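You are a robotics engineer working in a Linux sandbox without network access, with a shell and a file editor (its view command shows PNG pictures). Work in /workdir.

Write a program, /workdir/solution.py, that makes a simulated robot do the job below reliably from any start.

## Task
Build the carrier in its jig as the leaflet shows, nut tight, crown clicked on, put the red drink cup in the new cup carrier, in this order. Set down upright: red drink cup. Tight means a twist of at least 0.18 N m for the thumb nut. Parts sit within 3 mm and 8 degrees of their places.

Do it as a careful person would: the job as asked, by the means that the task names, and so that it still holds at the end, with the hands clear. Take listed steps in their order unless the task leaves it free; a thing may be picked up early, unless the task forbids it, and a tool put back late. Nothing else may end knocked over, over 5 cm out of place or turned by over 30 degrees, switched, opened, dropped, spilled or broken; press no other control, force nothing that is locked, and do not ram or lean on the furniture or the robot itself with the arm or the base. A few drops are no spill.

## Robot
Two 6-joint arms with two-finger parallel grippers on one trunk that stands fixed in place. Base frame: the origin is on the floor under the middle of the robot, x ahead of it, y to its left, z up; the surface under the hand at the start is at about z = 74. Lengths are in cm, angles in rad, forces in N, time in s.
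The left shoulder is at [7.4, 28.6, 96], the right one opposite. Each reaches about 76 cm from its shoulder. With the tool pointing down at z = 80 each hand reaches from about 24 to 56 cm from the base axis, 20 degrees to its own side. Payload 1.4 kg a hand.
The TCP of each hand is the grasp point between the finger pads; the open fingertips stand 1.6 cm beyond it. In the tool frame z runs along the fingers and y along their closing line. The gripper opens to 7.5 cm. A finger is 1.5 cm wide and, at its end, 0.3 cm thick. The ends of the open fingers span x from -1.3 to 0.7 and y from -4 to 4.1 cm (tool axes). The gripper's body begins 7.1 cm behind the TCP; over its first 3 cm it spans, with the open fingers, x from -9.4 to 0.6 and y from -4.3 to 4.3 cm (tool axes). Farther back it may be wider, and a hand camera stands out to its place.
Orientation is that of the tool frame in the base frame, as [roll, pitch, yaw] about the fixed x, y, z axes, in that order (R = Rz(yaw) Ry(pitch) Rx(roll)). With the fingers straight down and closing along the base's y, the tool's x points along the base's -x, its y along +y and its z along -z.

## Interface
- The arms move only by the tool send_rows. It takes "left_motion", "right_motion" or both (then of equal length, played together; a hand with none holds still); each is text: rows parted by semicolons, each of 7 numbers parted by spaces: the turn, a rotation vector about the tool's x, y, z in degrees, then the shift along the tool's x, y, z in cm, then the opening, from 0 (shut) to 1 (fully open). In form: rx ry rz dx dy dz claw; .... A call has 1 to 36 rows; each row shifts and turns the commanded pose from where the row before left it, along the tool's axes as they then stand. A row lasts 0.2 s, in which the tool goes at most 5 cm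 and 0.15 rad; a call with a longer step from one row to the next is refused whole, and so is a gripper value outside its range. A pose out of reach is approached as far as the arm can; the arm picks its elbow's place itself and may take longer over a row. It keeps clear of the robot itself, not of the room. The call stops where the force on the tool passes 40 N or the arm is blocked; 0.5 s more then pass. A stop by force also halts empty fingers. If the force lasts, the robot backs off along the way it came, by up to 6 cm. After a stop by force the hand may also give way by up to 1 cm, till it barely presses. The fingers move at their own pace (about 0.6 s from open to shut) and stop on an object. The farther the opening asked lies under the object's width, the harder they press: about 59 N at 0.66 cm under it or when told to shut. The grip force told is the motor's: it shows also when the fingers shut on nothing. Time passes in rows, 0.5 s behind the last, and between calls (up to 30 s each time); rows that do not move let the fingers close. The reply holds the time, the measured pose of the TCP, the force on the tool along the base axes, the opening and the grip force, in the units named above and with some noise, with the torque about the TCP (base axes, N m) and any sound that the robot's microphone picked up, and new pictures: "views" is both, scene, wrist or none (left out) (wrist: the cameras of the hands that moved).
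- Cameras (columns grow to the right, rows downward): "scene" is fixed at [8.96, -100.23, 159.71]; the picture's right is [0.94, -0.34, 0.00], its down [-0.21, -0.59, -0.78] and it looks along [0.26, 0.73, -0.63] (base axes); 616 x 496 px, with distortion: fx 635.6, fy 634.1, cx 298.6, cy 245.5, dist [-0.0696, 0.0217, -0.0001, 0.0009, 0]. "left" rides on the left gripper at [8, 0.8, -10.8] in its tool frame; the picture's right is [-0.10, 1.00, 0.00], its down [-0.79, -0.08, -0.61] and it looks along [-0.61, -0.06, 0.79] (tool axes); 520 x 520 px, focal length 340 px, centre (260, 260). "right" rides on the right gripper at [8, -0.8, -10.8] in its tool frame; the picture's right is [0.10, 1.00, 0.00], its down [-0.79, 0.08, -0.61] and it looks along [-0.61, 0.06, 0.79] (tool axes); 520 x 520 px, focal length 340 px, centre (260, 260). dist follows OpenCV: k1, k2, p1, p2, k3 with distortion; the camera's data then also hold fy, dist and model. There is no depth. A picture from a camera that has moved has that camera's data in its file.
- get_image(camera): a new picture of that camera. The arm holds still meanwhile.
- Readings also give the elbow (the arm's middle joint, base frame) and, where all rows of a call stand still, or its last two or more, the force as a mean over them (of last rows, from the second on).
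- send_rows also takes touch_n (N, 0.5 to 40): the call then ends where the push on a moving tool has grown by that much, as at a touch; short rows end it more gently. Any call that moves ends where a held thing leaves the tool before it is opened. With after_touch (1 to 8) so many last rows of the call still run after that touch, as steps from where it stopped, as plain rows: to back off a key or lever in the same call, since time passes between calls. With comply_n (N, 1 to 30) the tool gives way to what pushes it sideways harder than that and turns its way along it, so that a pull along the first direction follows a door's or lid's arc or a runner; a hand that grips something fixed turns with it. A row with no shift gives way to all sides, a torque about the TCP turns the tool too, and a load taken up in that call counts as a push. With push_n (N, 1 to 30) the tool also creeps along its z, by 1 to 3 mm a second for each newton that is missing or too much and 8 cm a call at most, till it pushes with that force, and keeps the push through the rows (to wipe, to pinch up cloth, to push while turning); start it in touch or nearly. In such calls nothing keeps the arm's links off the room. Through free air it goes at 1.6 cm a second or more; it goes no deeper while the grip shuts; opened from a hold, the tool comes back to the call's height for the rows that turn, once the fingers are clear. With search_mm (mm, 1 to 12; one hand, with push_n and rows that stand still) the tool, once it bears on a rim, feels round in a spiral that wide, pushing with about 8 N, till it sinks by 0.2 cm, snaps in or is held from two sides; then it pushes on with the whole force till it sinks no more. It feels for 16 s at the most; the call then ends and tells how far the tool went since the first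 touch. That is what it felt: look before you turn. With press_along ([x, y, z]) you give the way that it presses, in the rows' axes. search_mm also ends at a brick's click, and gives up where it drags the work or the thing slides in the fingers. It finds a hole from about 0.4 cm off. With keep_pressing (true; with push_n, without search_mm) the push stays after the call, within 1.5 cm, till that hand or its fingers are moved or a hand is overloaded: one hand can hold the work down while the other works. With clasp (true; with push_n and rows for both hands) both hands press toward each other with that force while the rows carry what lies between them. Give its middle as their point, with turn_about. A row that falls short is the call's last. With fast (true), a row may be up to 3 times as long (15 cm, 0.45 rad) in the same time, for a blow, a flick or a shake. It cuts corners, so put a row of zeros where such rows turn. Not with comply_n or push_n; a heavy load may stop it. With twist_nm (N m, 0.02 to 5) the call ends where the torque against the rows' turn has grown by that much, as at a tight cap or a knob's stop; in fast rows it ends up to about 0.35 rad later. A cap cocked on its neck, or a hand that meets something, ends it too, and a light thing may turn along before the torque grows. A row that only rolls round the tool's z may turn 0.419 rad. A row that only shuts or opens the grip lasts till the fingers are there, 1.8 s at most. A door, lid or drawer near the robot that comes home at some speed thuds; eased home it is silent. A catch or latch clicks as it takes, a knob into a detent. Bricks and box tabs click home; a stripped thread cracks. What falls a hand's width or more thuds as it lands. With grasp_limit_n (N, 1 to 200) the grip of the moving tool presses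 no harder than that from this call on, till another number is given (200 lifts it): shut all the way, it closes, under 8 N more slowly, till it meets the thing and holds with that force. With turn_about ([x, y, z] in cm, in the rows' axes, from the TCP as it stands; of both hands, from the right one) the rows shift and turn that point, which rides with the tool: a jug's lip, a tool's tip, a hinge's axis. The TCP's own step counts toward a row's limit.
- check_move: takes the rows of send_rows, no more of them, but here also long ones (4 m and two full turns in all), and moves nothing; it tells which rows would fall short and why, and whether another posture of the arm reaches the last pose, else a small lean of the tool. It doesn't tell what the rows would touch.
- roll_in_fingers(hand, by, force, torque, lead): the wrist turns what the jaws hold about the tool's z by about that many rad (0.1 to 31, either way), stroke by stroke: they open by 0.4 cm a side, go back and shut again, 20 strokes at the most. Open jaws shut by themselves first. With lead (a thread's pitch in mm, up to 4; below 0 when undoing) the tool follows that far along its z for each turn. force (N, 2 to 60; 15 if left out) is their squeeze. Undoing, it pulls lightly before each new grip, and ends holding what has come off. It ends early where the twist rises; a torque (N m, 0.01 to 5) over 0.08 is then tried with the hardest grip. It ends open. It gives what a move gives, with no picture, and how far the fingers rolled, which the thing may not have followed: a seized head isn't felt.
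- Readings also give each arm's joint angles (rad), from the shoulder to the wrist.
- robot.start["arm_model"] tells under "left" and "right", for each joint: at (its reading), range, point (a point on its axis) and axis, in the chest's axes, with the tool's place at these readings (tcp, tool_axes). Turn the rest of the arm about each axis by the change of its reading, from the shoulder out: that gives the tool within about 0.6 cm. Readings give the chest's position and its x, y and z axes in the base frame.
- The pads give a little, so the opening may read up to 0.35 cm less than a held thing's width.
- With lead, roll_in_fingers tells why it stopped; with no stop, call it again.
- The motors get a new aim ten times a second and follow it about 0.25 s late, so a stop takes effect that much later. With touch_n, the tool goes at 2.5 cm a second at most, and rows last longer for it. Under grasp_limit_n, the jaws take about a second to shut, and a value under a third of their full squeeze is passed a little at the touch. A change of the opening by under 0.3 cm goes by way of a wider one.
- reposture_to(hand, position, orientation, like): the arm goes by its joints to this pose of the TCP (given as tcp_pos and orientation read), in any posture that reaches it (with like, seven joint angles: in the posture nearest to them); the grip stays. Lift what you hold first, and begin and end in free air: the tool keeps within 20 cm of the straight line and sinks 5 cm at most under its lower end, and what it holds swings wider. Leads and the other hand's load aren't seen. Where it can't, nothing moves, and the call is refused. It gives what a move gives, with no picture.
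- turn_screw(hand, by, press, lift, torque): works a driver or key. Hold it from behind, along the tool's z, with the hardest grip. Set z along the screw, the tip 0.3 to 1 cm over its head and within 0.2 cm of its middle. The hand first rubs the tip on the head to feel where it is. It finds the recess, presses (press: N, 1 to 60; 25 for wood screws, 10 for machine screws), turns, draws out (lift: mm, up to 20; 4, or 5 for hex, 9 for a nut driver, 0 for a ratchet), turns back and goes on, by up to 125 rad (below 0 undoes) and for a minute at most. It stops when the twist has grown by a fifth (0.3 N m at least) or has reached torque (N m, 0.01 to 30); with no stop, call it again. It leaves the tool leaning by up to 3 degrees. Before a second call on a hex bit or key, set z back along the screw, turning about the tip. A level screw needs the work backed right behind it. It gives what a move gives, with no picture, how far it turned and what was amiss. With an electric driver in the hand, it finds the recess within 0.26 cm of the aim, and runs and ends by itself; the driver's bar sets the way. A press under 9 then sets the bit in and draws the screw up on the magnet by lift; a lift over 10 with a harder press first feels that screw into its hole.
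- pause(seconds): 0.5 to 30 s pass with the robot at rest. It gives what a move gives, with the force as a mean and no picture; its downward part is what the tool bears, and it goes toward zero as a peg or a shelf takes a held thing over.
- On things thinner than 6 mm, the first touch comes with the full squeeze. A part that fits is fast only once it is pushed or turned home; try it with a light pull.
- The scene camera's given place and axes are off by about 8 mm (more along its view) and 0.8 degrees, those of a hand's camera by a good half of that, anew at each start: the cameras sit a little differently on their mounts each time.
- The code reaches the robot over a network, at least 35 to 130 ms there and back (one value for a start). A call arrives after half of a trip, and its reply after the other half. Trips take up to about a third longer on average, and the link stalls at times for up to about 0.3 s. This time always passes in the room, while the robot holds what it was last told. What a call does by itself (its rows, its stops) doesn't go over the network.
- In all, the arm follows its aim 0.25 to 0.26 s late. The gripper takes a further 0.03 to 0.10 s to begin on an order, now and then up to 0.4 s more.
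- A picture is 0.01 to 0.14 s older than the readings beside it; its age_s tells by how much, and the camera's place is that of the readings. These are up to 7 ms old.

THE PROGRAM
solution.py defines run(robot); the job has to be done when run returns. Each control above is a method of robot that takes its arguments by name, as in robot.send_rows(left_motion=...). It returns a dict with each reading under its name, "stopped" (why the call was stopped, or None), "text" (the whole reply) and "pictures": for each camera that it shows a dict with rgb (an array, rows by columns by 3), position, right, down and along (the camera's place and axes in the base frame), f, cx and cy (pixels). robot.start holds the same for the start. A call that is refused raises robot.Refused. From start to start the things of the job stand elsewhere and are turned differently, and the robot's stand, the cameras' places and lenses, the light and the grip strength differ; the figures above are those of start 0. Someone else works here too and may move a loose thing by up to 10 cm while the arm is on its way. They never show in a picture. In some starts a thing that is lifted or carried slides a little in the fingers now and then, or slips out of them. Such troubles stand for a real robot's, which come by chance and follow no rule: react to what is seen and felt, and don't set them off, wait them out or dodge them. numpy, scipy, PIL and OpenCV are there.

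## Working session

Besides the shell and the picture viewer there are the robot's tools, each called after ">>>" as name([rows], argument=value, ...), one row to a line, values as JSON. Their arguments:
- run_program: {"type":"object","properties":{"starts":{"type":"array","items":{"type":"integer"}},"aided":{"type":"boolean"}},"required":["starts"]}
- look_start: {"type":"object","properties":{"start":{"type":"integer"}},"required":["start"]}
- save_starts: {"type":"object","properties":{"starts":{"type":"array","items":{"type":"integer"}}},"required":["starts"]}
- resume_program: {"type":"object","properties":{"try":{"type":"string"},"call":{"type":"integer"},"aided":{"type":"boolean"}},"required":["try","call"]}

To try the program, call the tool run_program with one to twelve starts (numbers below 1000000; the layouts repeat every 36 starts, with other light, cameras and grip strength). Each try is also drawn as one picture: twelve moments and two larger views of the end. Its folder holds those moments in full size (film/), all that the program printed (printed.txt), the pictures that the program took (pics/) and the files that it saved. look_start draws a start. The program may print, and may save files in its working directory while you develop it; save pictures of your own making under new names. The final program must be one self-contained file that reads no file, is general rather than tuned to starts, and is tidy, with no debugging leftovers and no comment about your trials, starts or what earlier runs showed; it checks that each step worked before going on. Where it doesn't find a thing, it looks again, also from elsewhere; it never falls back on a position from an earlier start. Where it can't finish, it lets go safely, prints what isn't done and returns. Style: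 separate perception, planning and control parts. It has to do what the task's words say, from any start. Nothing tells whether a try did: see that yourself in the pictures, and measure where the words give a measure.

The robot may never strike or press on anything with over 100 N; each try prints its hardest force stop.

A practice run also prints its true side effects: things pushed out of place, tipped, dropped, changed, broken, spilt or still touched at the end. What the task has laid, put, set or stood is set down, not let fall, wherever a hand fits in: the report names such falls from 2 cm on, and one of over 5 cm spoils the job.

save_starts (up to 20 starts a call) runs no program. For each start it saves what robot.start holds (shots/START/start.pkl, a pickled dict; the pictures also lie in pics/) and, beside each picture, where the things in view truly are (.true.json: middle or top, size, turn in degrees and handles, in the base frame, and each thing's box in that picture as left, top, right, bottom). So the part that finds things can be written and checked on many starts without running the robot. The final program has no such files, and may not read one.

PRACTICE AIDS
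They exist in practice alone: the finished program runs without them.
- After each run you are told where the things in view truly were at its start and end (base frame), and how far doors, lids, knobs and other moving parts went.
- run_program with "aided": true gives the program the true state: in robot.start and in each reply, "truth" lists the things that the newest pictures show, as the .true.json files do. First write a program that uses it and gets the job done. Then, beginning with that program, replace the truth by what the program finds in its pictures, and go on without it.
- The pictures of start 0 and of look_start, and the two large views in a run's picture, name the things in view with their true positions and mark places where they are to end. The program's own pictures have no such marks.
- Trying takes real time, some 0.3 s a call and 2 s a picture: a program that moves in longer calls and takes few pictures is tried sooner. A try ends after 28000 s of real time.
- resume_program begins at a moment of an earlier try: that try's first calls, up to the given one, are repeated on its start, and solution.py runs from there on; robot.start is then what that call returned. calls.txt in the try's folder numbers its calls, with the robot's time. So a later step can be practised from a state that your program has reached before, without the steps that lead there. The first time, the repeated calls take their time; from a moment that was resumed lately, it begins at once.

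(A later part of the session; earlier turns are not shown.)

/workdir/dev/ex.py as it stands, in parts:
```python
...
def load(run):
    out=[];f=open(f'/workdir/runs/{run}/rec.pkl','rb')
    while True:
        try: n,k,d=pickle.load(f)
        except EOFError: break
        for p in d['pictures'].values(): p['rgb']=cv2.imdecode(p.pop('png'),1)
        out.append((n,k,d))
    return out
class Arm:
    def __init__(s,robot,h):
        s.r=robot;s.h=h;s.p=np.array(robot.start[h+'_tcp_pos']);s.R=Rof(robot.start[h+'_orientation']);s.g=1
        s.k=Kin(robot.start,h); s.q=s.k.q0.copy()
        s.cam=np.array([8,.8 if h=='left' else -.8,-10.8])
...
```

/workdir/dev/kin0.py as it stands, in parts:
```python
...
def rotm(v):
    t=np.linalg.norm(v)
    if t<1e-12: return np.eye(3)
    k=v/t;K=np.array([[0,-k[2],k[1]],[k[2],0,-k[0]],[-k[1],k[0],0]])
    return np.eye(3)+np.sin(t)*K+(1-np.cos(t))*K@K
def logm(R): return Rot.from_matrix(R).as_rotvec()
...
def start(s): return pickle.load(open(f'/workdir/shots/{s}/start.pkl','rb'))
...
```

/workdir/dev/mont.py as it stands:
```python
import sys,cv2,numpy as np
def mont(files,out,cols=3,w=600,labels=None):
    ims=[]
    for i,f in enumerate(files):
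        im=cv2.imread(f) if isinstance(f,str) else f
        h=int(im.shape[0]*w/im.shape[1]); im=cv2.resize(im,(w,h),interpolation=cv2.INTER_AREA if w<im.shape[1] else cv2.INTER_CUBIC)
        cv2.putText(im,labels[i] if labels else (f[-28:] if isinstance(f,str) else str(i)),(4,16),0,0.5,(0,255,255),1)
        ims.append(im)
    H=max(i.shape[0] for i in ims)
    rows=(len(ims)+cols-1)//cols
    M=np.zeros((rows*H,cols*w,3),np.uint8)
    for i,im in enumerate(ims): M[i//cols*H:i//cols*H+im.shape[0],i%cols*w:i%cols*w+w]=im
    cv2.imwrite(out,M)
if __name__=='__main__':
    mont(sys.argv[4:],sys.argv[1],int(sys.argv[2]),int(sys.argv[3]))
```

View /workdir/dev/m1.png

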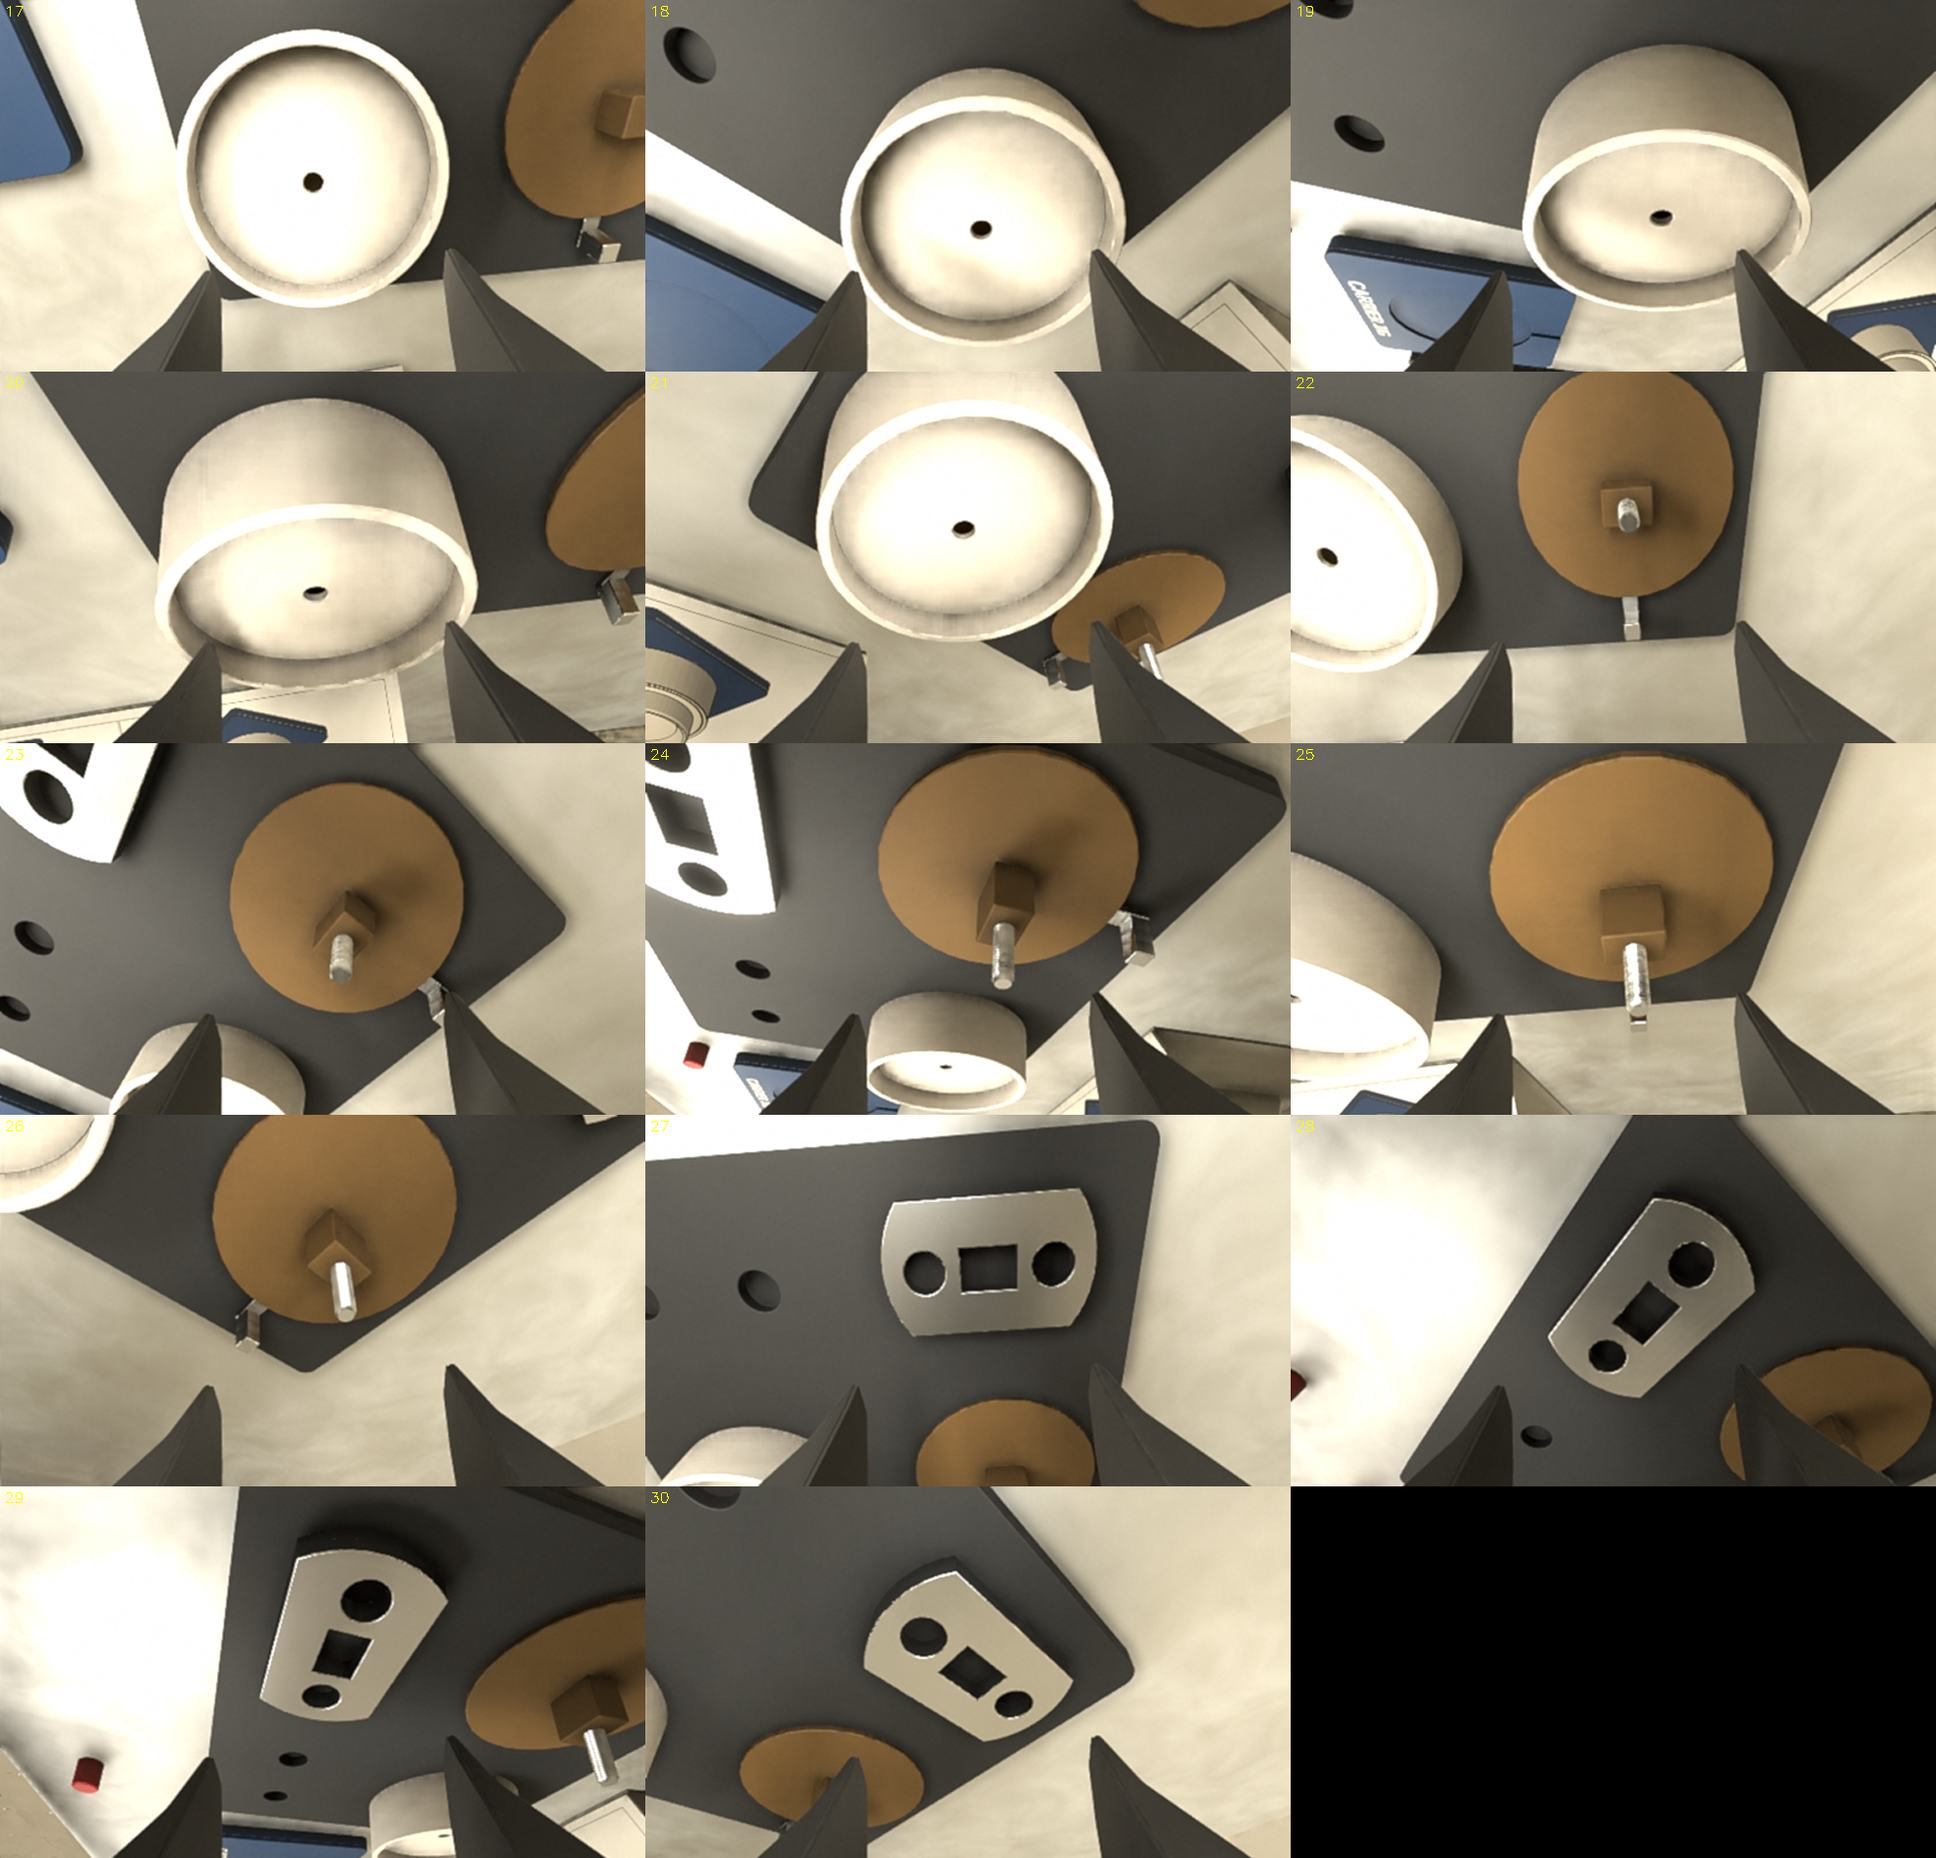

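View /workdir/dev/m2.png

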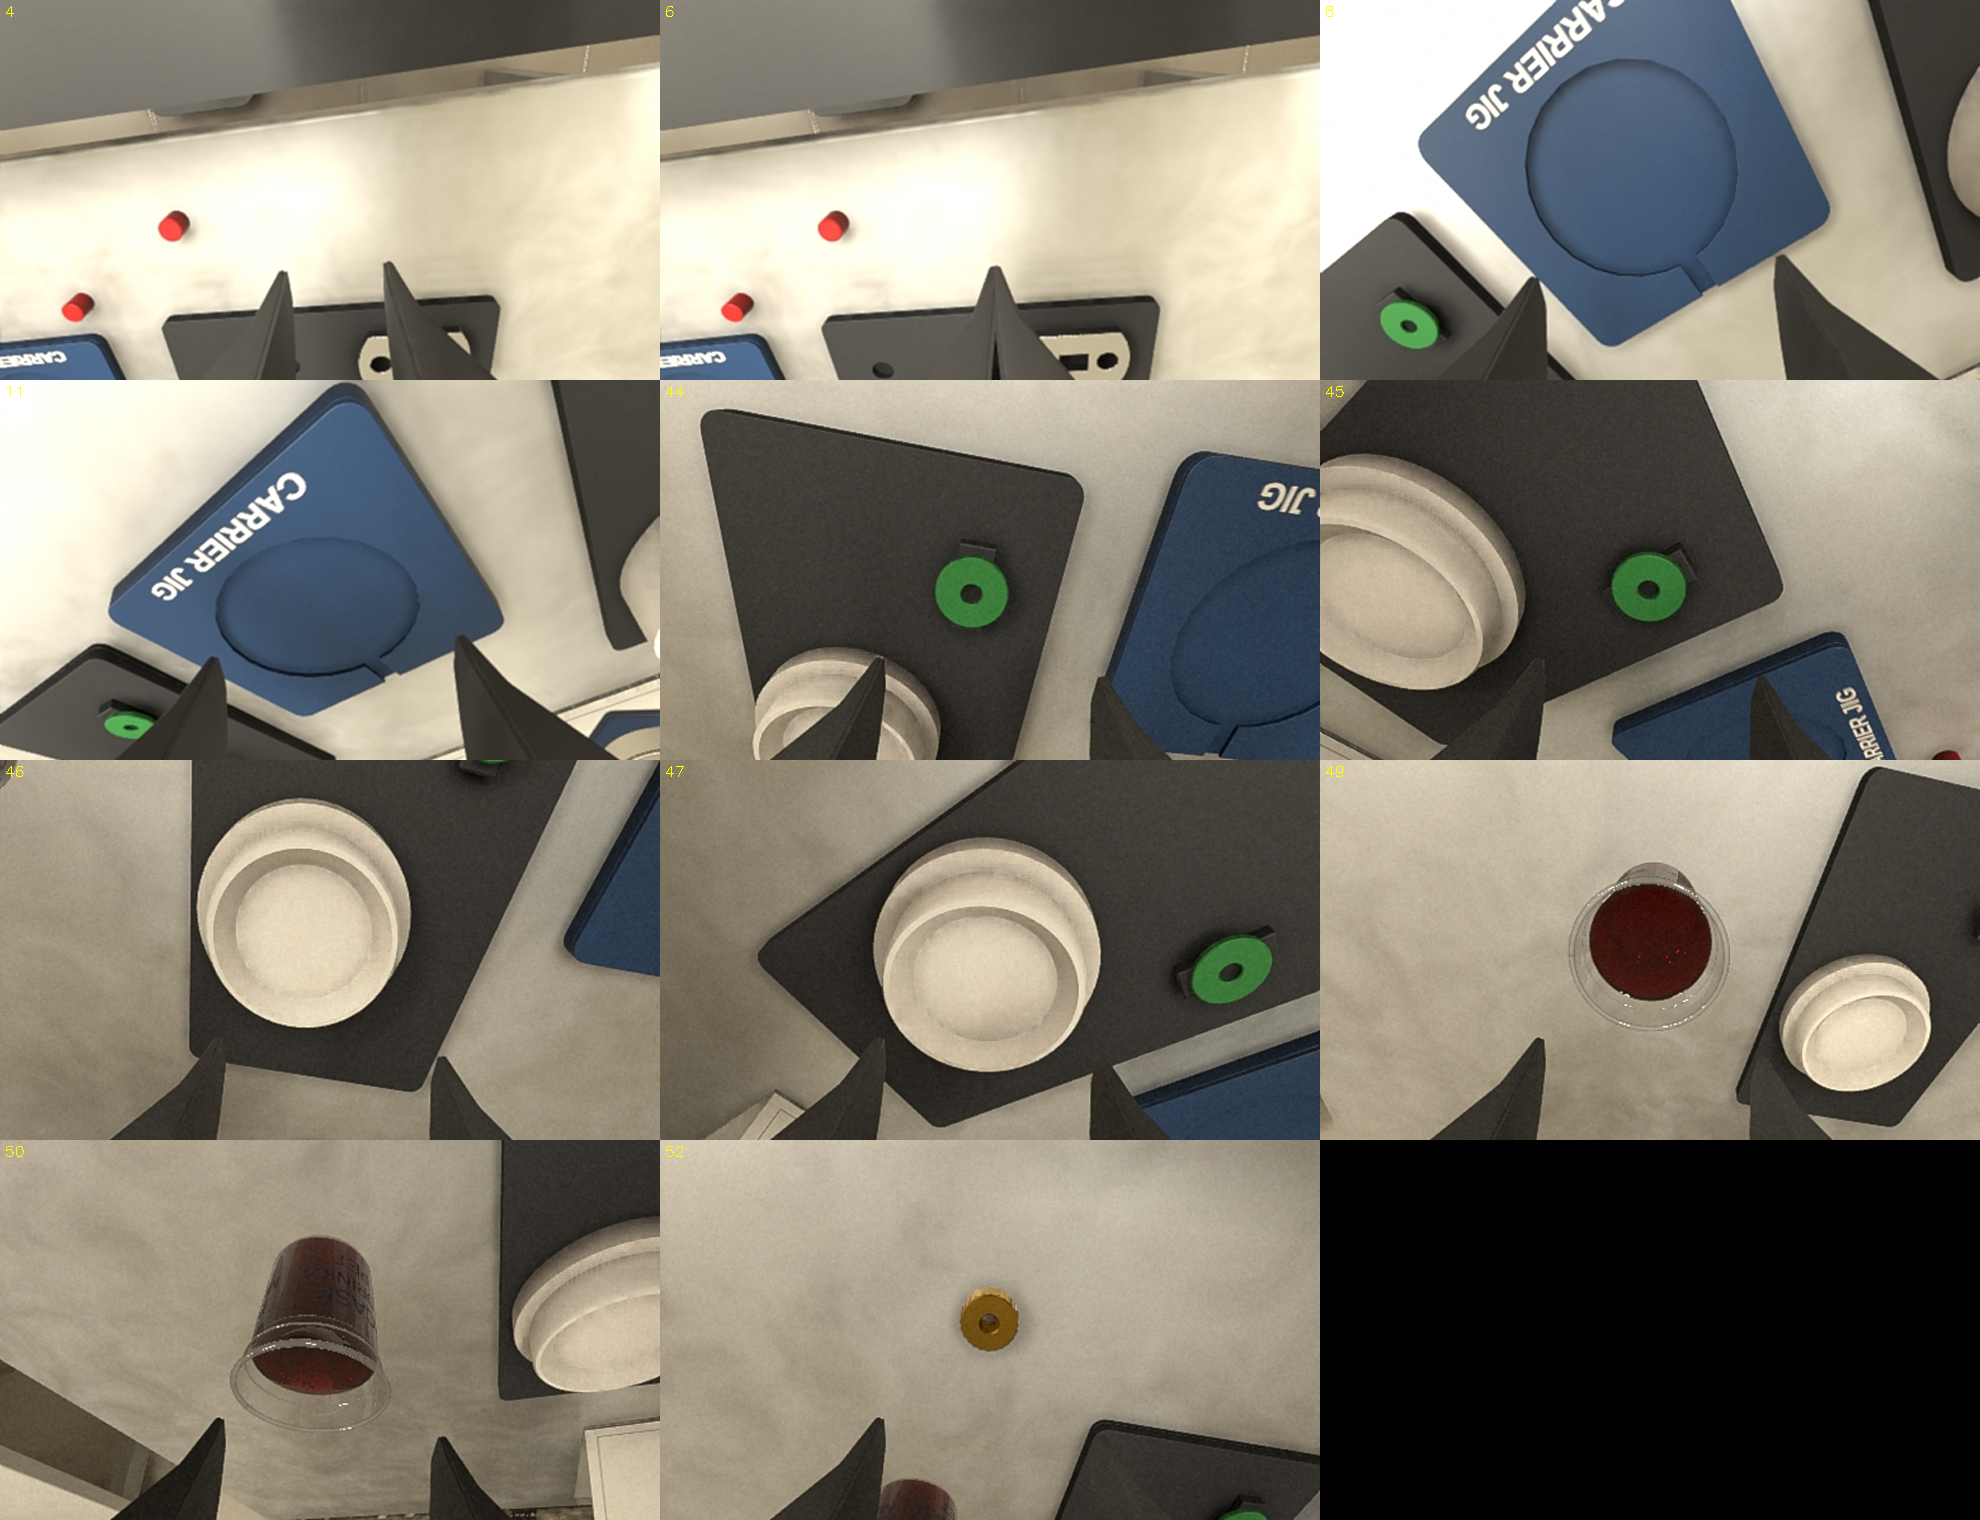

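```bash
cd /workdir; cat > dev/fit0.py <<'E'
import numpy as np,cv2
from ex import *
from scipy.optimize import least_squares
class View:
    def __init__(s,pic):
        s.rgb=pic['rgb'];s.img=cv2.GaussianBlur(s.rgb.astype(np.float32),(0,0),0.6)
        s.R=Rot.from_matrix(np.array([pic['right'],pic['down'],pic['along']]).T).as_matrix();s.p=np.array(pic['position'],float);s.f=pic['f'];s.c=np.array([pic['cx'],pic['cy']])-0.5
        s.R0=s.R.copy();s.p0=s.p.copy()
    def proj(s,X,R=None,p=None):
        R=s.R if R is None else R;p=s.p if p is None else p
        Y=(X-p)@R
        return Y[...,:2]/np.maximum(Y[...,2:],.1)*s.f+s.c
    def back(s,uv,z):
        d=np.c_[(np.atleast_2d(uv)-s.c)/s.f,np.ones(len(np.atleast_2d(uv)))]@s.R.T
        return s.p+d*((z-s.p[2])/d[:,2])[:,None]
def samp(img,uv): return cv2.remap(img,uv[...,0].astype(np.float32),uv[...,1].astype(np.float32),cv2.INTER_LINEAR,borderMode=cv2.BORDER_REPLICATE)
def ring(r,z,c=(0,0),n=48,a0=0,a1=360):
    a=np.radians(a0+(a1-a0)*(np.arange(n)+.5)/n)
    return np.c_[c[0]+r*np.cos(a),c[1]+r*np.sin(a),np.full(n,z)],np.c_[-np.sin(a),np.cos(a),np.zeros(n)]
def seg(a,b,n):
    a=np.array(a,float);b=np.array(b,float);t=(np.arange(n)+.5)/n
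    return a+t[:,None]*(b-a),np.tile((b-a)/np.linalg.norm(b-a),(n,1))
def cat(L): return np.vstack([l[0] for l in L]),np.vstack([l[1] for l in L])
def rrect(w,h,r,z,n=24,nc=4):
    a=w/2;b=h/2
    L=[seg((a,-b+r,z),(a,b-r,z),n),seg((a-r,b,z),(-a+r,b,z),n),seg((-a,b-r,z),(-a,-b+r,z),n),seg((-a+r,-b,z),(a-r,-b,z),n)]
    if r>0: L+=[ring(r,z,(sx*(a-r),sy*(b-r)),nc,90*i,90*i+90) for i,(sx,sy) in enumerate([(1,1),(-1,1),(-1,-1),(1,-1)])]
    return cat(L)
def prism(PT,z0,z1,eye):
    P,T=PT;N=np.c_[T[:,1],-T[:,0],0*T[:,0]]
    P=P.copy();P[:,2]=np.where(((eye-P)*N).sum(1)>0,z0,z1)
    return P,T
def gmask(h,shape=(520,520)):
    m=np.zeros(shape,np.uint8)
    d=0 if h=='left' else 1
    pl=np.array([(175,205),(190,240),(185,380),(345,380),(345,230),(355,190),(375,195),(420,245),(520,330),(520,520),(0,520),(0,350),(110,265),(150,215)])
    if d: pl[:,0]=520-pl[:,0]
    cv2.fillPoly(m,[pl],1);return cv2.dilate(m,np.ones((9,9),np.uint8))
def measure(v,uv,n,reach,pol=None,key=None):
    s=np.arange(-reach-2,reach+2.01,.5)
    t=np.c_[-n[:,1],n[:,0]]
    g=uv[:,None]+s[None,:,None]*n[:,None]
    pr=sum(samp(v.img,g+k*t[:,None]) for k in(-1,0,1))/3
    gr=np.linalg.norm(pr[:,5:-3]-pr[:,3:-5],axis=2);s=s[4:-4]
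    sc=gr.copy()
    if key is not None:
        k=samp(key,g); sc=sc*np.clip((k[:,:-8]-k[:,8:])*pol[:,None],0,1)
    sc=sc*np.exp(-.5*(s/reach)**2*2)
    sc[:,1:-1]*=(gr[:,1:-1]>=gr[:,2:])&(gr[:,1:-1]>=gr[:,:-2]);sc[:,0]=sc[:,-1]=0
    i=np.clip(sc.argmax(1),1,len(s)-2);r=np.arange(len(i))
    a,b,c=gr[r,i-1],gr[r,i],gr[r,i+1]
    return s[i]+.5*np.clip(.5*(a-c)/np.minimum(a-2*b+c,-1e-6),-1,1),sc[r,i]
def draw(v,Ps,z=2,crop=None):
    im=cv2.resize(v.rgb[...,::-1],None,fx=z,fy=z,interpolation=cv2.INTER_CUBIC)
    for P in Ps:
        for u in v.proj(P):
            if np.abs(u).max()<2000: cv2.circle(im,tuple(np.round(((u+.5)*z-.5)*4).astype(int)),4,(255,0,255),-1,cv2.LINE_AA,2)
    return im
E
cat > dev/cal1.py <<'E'
from fit0 import *
from mont import mont
D=load('005_start0')
jig=np.array([39.5,0,74])
def model(eye,r=1.,h=1.5): 
    P,T=prism(rrect(15,15,r,0),0,h,eye-jig);return P+jig,T
out=[];ims=[]
for i in list(range(7,17))+list(range(37,44)):
    d=D[i][2];h=list(d['pictures'])[0];v=View(d['pictures'][h]);m=gmask(h)
    I=v.img+8;key=(I[...,2]-I[...,0])/(I[...,2]+I[...,0])*5
    for reach in (40,25,15,8,4,3):
        P,T=model(v.p);uv=v.proj(P);t=v.proj(P+.01*T)-uv;t/=np.linalg.norm(t,axis=1)[:,None];n=np.c_[-t[:,1],t[:,0]]
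        s,sc=measure(v,uv,n,reach,np.ones(len(P)),key)
        me=uv+s[:,None]*n
        ok=(sc>5)&(me.min(1)>3)&(me.max(1)<516);ok[ok]&=m[me[ok,1].astype(int),me[ok,0].astype(int)]==0
        def res(x): return np.r_[((v.proj(P[ok],rotm(x[:3])@v.R0,v.p0+x[3:])-me[ok])*n[ok]).sum(1),x[:3]/.2,x[3:]/3]
        x0=np.r_[logm(v.R@v.R0.T),v.p-v.p0]
        r=least_squares(res,x0,loss='soft_l1',f_scale=.5);v.R=rotm(r.x[:3])@v.R0;v.p=v.p0+r.x[3:]
    print(i,h,ok.sum(),'rms %.2f'%np.median(np.abs(r.fun)),'rot',np.degrees(r.x[:3]),'in cam',np.degrees(v.R0.T@r.x[:3]),'pos',r.x[3:])
    ims.append(draw(v,[P],1)[:380]);out.append((i,h,v.R,v.p))
mont(ims[:12:2],'dev/m1.png',3,520)
pickle.dump(out,open('dev/cal1.pkl','wb'))
E
cd dev; python3 cal1.py; cd ..
```

```text
7 left 88 rms 0.07 rot [ 2.45  2.82 -1.68] in cam [3.1  0.69 2.59] pos [ 1.74  0.78 -0.25]
8 left 82 rms 0.06 rot [ 2.74  3.   -1.47] in cam [ 4.04 -0.41  1.47] pos [1.56 0.65 0.03]
9 left 81 rms 0.07 rot [ 3.01  3.12 -1.43] in cam [ 4.11 -1.98  0.2 ] pos [ 1.47  0.37 -0.21]
10 left 82 rms 0.05 rot [ 3.5   2.84 -2.23] in cam [ 4.32 -1.08  2.32] pos [ 1.4   0.48 -0.07]
11 left 90 rms 0.14 rot [ 3.26  2.88 -2.19] in cam [ 4.13 -1.76  1.89] pos [ 1.53  1.41 -0.04]
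12 left 68 rms 0.21 rot [ 2.43 -6.23 -4.03] in cam [-6.04 -2.1   4.49] pos [-2.79  2.43 -2.42]
13 left 66 rms 0.36 rot [ 2.11  8.16 -1.68] in cam [ 4.18 -5.1  -5.51] pos [2.84 0.99 0.49]
14 left 83 rms 0.07 rot [ 2.91  2.37 -1.42] in cam [ 2.2  -3.26 -0.81] pos [ 1.11  0.1  -0.35]
15 left 70 rms 0.09 rot [ 2.27  3.18 -2.11] in cam [2.53 1.13 3.46] pos [ 1.36  0.93 -0.42]
16 left 107 rms 0.04 rot [ 3.23  2.56 -1.46] in cam [ 3.93 -0.18  1.9 ] pos [ 1.38  0.44 -0.04]
37 right 101 rms 0.07 rot [ 0.45 -1.88  3.25] in cam [-1.82  2.23 -2.46] pos [-1.23 -0.39  0.08]
38 right 89 rms 0.05 rot [ 0.57 -1.65  2.95] in cam [-1.63  1.43 -2.65] pos [-0.77 -0.64  0.07]
39 right 78 rms 0.05 rot [ 0.8  -1.59  2.9 ] in cam [-1.37  0.94 -2.97] pos [-0.24 -0.56  0.06]
40 right 100 rms 0.06 rot [-0.91 -2.34  2.8 ] in cam [-1.46  1.6  -3.07] pos [-0.96 -0.79 -0.02]
41 right 96 rms 0.08 rot [-0.74 -1.6   2.87] in cam [-1.56  2.11 -2.11] pos [-1.47 -0.44 -0.09]
42 right 96 rms 0.10 rot [ 0.4  -3.09  2.85] in cam [-1.36  1.09 -3.84] pos [-0.14 -0.72  0.07]
43 right 77 rms 0.05 rot [ 0.45 -1.43  3.57] in cam [-1.21  2.82 -2.36] pos [-1.48 -0.16  0.22]Traceback (most recent call last):
  File "/workdir/dev/cal1.py", line 22, in <module>
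    pickle.dump(out,open('dev/cal1.pkl','wb'))
                    ~~~~^^^^^^^^^^^^^^^^^^^^^
FileNotFoundError: [Errno 2] No such file or directory: 'dev/cal1.pkl'
```

View /workdir/dev/m1.png

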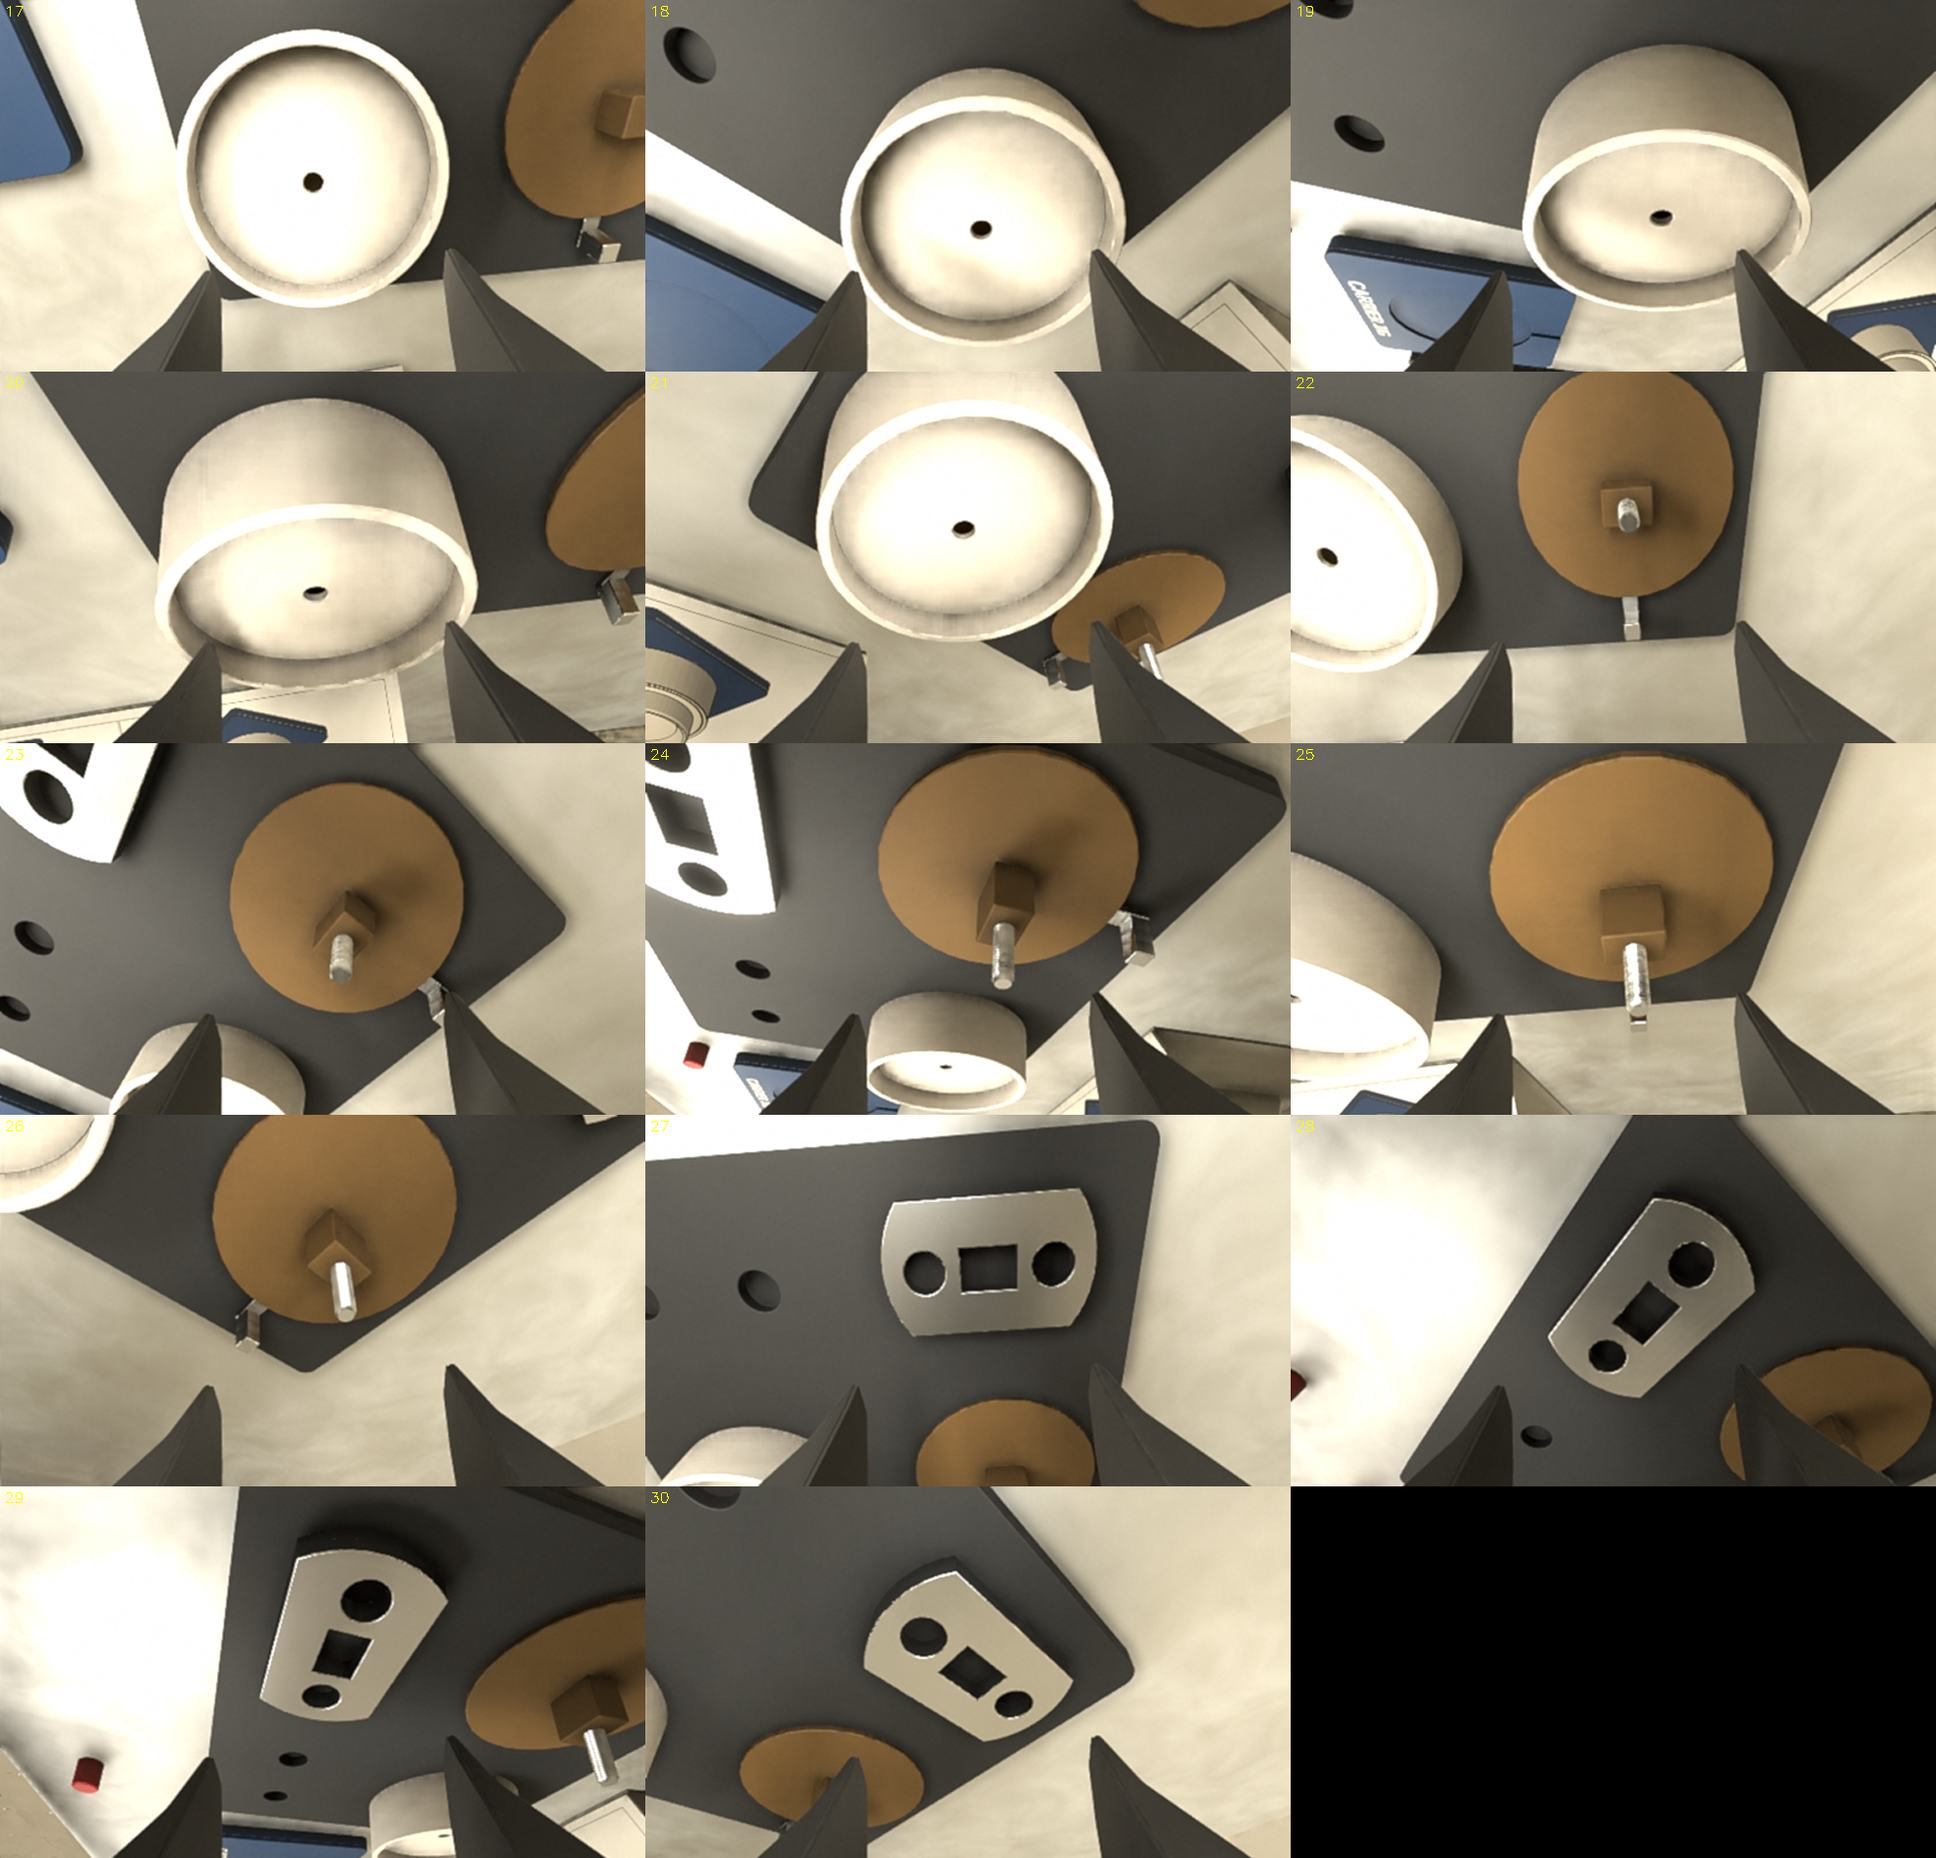

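```bash
cd /workdir; sed -i "s#'dev/#'/workdir/dev/#g" dev/cal1.py; python3 dev/cal1.py >/dev/null; cat > dev/cal2.py <<'E'
from fit0 import *
D=load('005_start0');out=pickle.load(open('/workdir/dev/cal1.pkl','rb'))
cal={}
for h in ('left','right'):
    K=Kin(D[0][2],h);S=[o for o in out if o[1]==h and o[0] not in (12,13)]
    def pred(x,i):
        d=D[i][2];v=View(d['pictures'][h]);q=np.array(d[h+'_joint angles'])[J]
        p0,R0=K.fk(q);p,R=K.fk(q+x[:6]);dR=R@R0.T
        Rc=dR@v.R0;pc=p+dR@(v.p0-p0)
        return Rc@rotm(x[6:9]),pc+Rc@x[9:12]
    def res(x):
        r=[]
        for i,_,R,p in S:
            Rc,pc=pred(x,i);r+=[*(logm(R@Rc.T)/.005),*((p-pc)/.15)]
        return np.r_[r,x[:6]/.06,x[6:9]/.008,x[9:]/.3]
    r=least_squares(res,np.zeros(12));print(h,np.degrees(r.x[:9]),r.x[9:]);cal[h]=r.x
    for i,_,R,p in S:
        Rc,pc=pred(r.x,i);print(i,np.degrees(logm(R@Rc.T)),p-pc,'jig seen err',(Rc@R.T@(np.array([39.5,0,75.5])-p)+pc)-[39.5,0,75.5])
pickle.dump(cal,open('/workdir/dev/cal2.pkl','wb'))
E
python3 dev/cal2.py
```

```text
left [-1.36  3.21 -2.32  2.85  0.21 -3.01  0.29 -0.19 -0.03] [-0.06  0.91 -0.07]
7 [ 0.13 -0.26  0.05] [ 0.24 -0.29  0.09] jig seen err [-0.36  0.22 -0.12]
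8 [ 0.23 -0.08  0.26] [ 0.14 -0.21  0.35] jig seen err [-0.19  0.11 -0.34]
9 [0.3  0.14 0.3 ] [ 0.17 -0.1   0.14] jig seen err [-0.16 -0.01 -0.1 ]
10 [ 0.26  0.18 -0.56] [ 0.05 -0.19 -0.1 ] jig seen err [0.07 0.2  0.16]
11 [-0.76  0.74 -0.75] [ 0.4   0.79 -0.4 ] jig seen err [-0.07 -0.41  0.44]
14 [-0.21 -0.11  0.32] [0.11 0.08 0.08] jig seen err [-0.2   0.01 -0.1 ]
15 [ 0.33 -0.07 -0.4 ] [ 0.09 -0.45  0.09] jig seen err [-0.12  0.38 -0.1 ]
16 [ 0.23 -0.22  0.24] [-0.19 -0.01 -0.21] jig seen err [ 0.05 -0.15  0.2 ]
right [ 0.86 -1.44  2.08 -2.15  0.37 -2.44 -0.11 -0.29 -0.28] [ 0.04 -0.44 -0.7 ]
37 [ 0.19 -0.22 -0.06] [-0.06 -0.08 -0.1 ] jig seen err [-0.05 -0.    0.06]
38 [ 0.09  0.09 -0.39] [-0.06 -0.15 -0.16] jig seen err [0.06 0.16 0.16]
39 [ 0.05  0.2  -0.43] [-0.04 -0.05 -0.21] jig seen err [0.06 0.06 0.22]
40 [-0.57 -0.13  0.09] [-0.11  0.1   0.25] jig seen err [ 0.09  0.02 -0.18]
41 [-0.26 -0.1   0.07] [-0.16  0.13  0.1 ] jig seen err [ 0.13 -0.07 -0.12]
42 [ 0.11 -0.35  0.02] [0.   0.03 0.18] jig seen err [-0.09 -0.06 -0.24]
43 [0.3  0.1  0.26] [-0.06 -0.12 -0.02] jig seen err [ 0.09 -0.03  0.04]
```

```bash
cd /workdir; python3 - <<'E'
import sys; sys.path.insert(0,'dev')
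from ex import *; from mont import mont
D=load('005_start0')
def g(im): return (255*np.clip(im/160.,0,1)**.8).astype(np.uint8)
ims=[]
for i,c in [(32,'right'),(34,'right'),(36,'right')]:
    im=g(D[i][2]['pictures'][c]['rgb'][170:430,:,::-1])
    ims.append(im)
a=cv2.imread('shots/33/pics/000_scene.png')[0:170,120:300]
b=cv2.imread('shots/29/pics/000_scene.png')[20:220,280:500]
c=cv2.imread('shots/9/pics/000_scene.png')[40:260,140:360]
mont(ims+[g(b)[:160]],'dev/m1.png',2,900)
E
```

```text
(no output)
```

View /workdir/dev/m1.png

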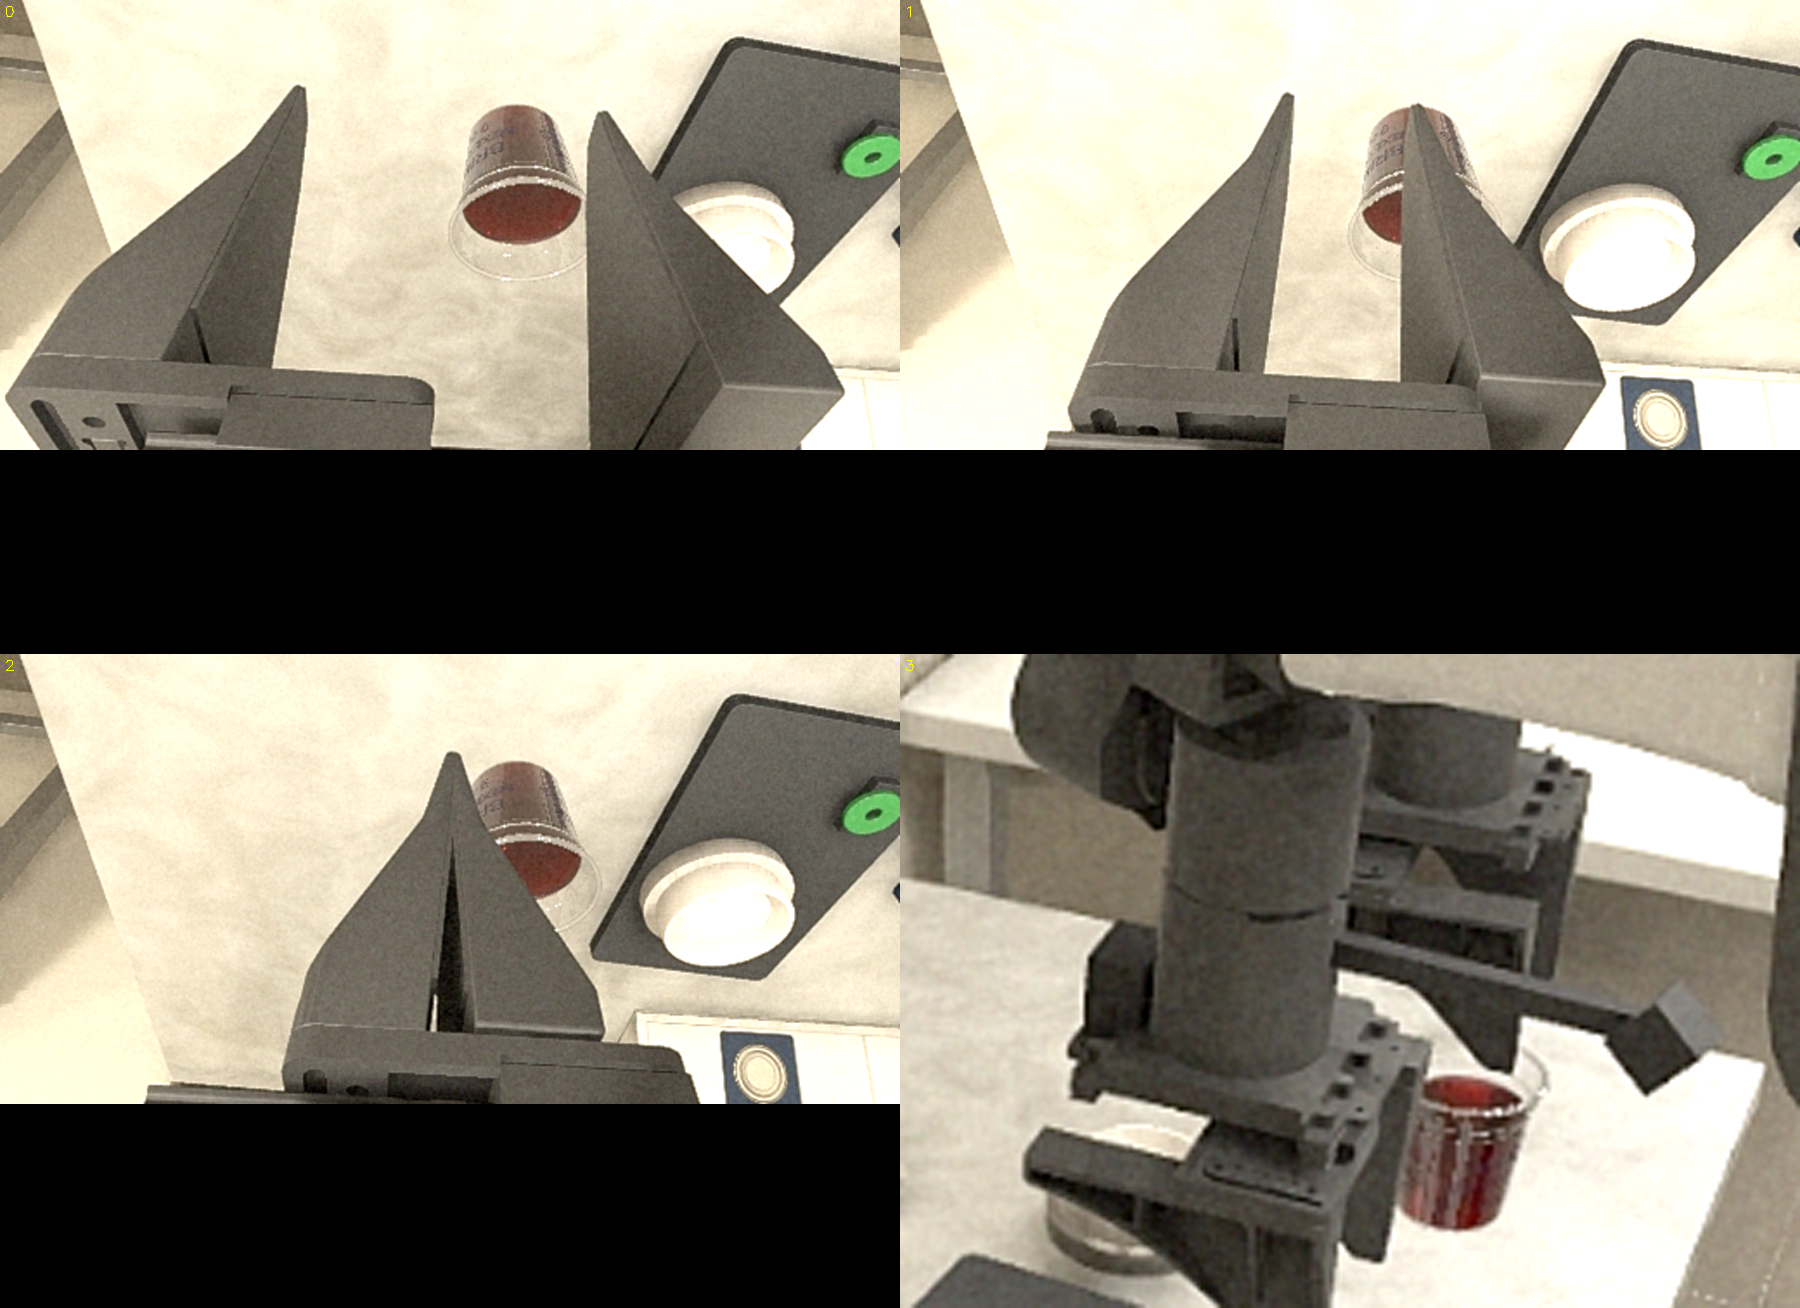

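```bash
cd /workdir; cat > dev/fing.py <<'E'
from fit0 import *
import matplotlib
E
python3 -c "import matplotlib" ; python3 - <<'E'
import sys; sys.path.insert(0,'/workdir/dev')
from fit0 import *
from mont import mont
ims=[]
for h in ('left','right'):
    S=[start(s) for s in range(36)]
    A=np.array([d['pictures'][h]['rgb'].mean(2) for d in S])
    M=[]
    for d in S:
        v=View(d['pictures'][h]);R=Rof(d[h+'_orientation']);M.append(np.r_[R.T@(v.p-d[h+'_tcp_pos']),(R.T@v.R).T.ravel()])
    M=np.array(M);np.set_printoptions(precision=4);print(h,M.mean(0),M.std(0)[:6],{(d['pictures'][h]['f'],d['pictures'][h]['cx'],'dist' in d['pictures'][h]) for d in S})
    im=np.median(A,0);im=cv2.cvtColor((255*np.clip(im/200,0,1)**.7).astype(np.uint8),cv2.COLOR_GRAY2BGR)
    im=cv2.resize(im[160:420],None,fx=3,fy=3,interpolation=cv2.INTER_CUBIC)
    for u in range(0,520,20):
        cv2.line(im,(3*u+1,0),(3*u+1,8),(0,0,255));
        if u%40==0: cv2.putText(im,str(u),(3*u-10,20),0,.4,(0,0,255))
        for w in range(160,420,20): cv2.circle(im,(3*u+1,3*(w-160)+1),1,(0,0,255),-1)
    for w in range(180,420,20): cv2.putText(im,str(w),(5,3*(w-160)+4),0,.4,(0,0,255))
    ims.append(im)
cv2.imwrite('/workdir/dev/m1.png',np.vstack(ims))
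E
```

```text
left [  7.9745   0.7792 -10.7665  -0.0974   0.9952  -0.0001  -0.7869  -0.0771  -0.6122  -0.6093  -0.0596   0.7907] [0.0412 0.0353 0.0243 0.001  0.0001 0.001 ] {(340.0, 260.0, False)}
right [  7.9629  -0.7808 -10.7812   0.0975   0.9952   0.0001  -0.7869   0.0772  -0.6122  -0.6093   0.0596   0.7907] [0.0569 0.0491 0.0376 0.0008 0.0001 0.0012] {(340.0, 260.0, False)}Traceback (most recent call last):
  File "<string>", line 1, in <module>
    import matplotlib
ModuleNotFoundError: No module named 'matplotlib'
```

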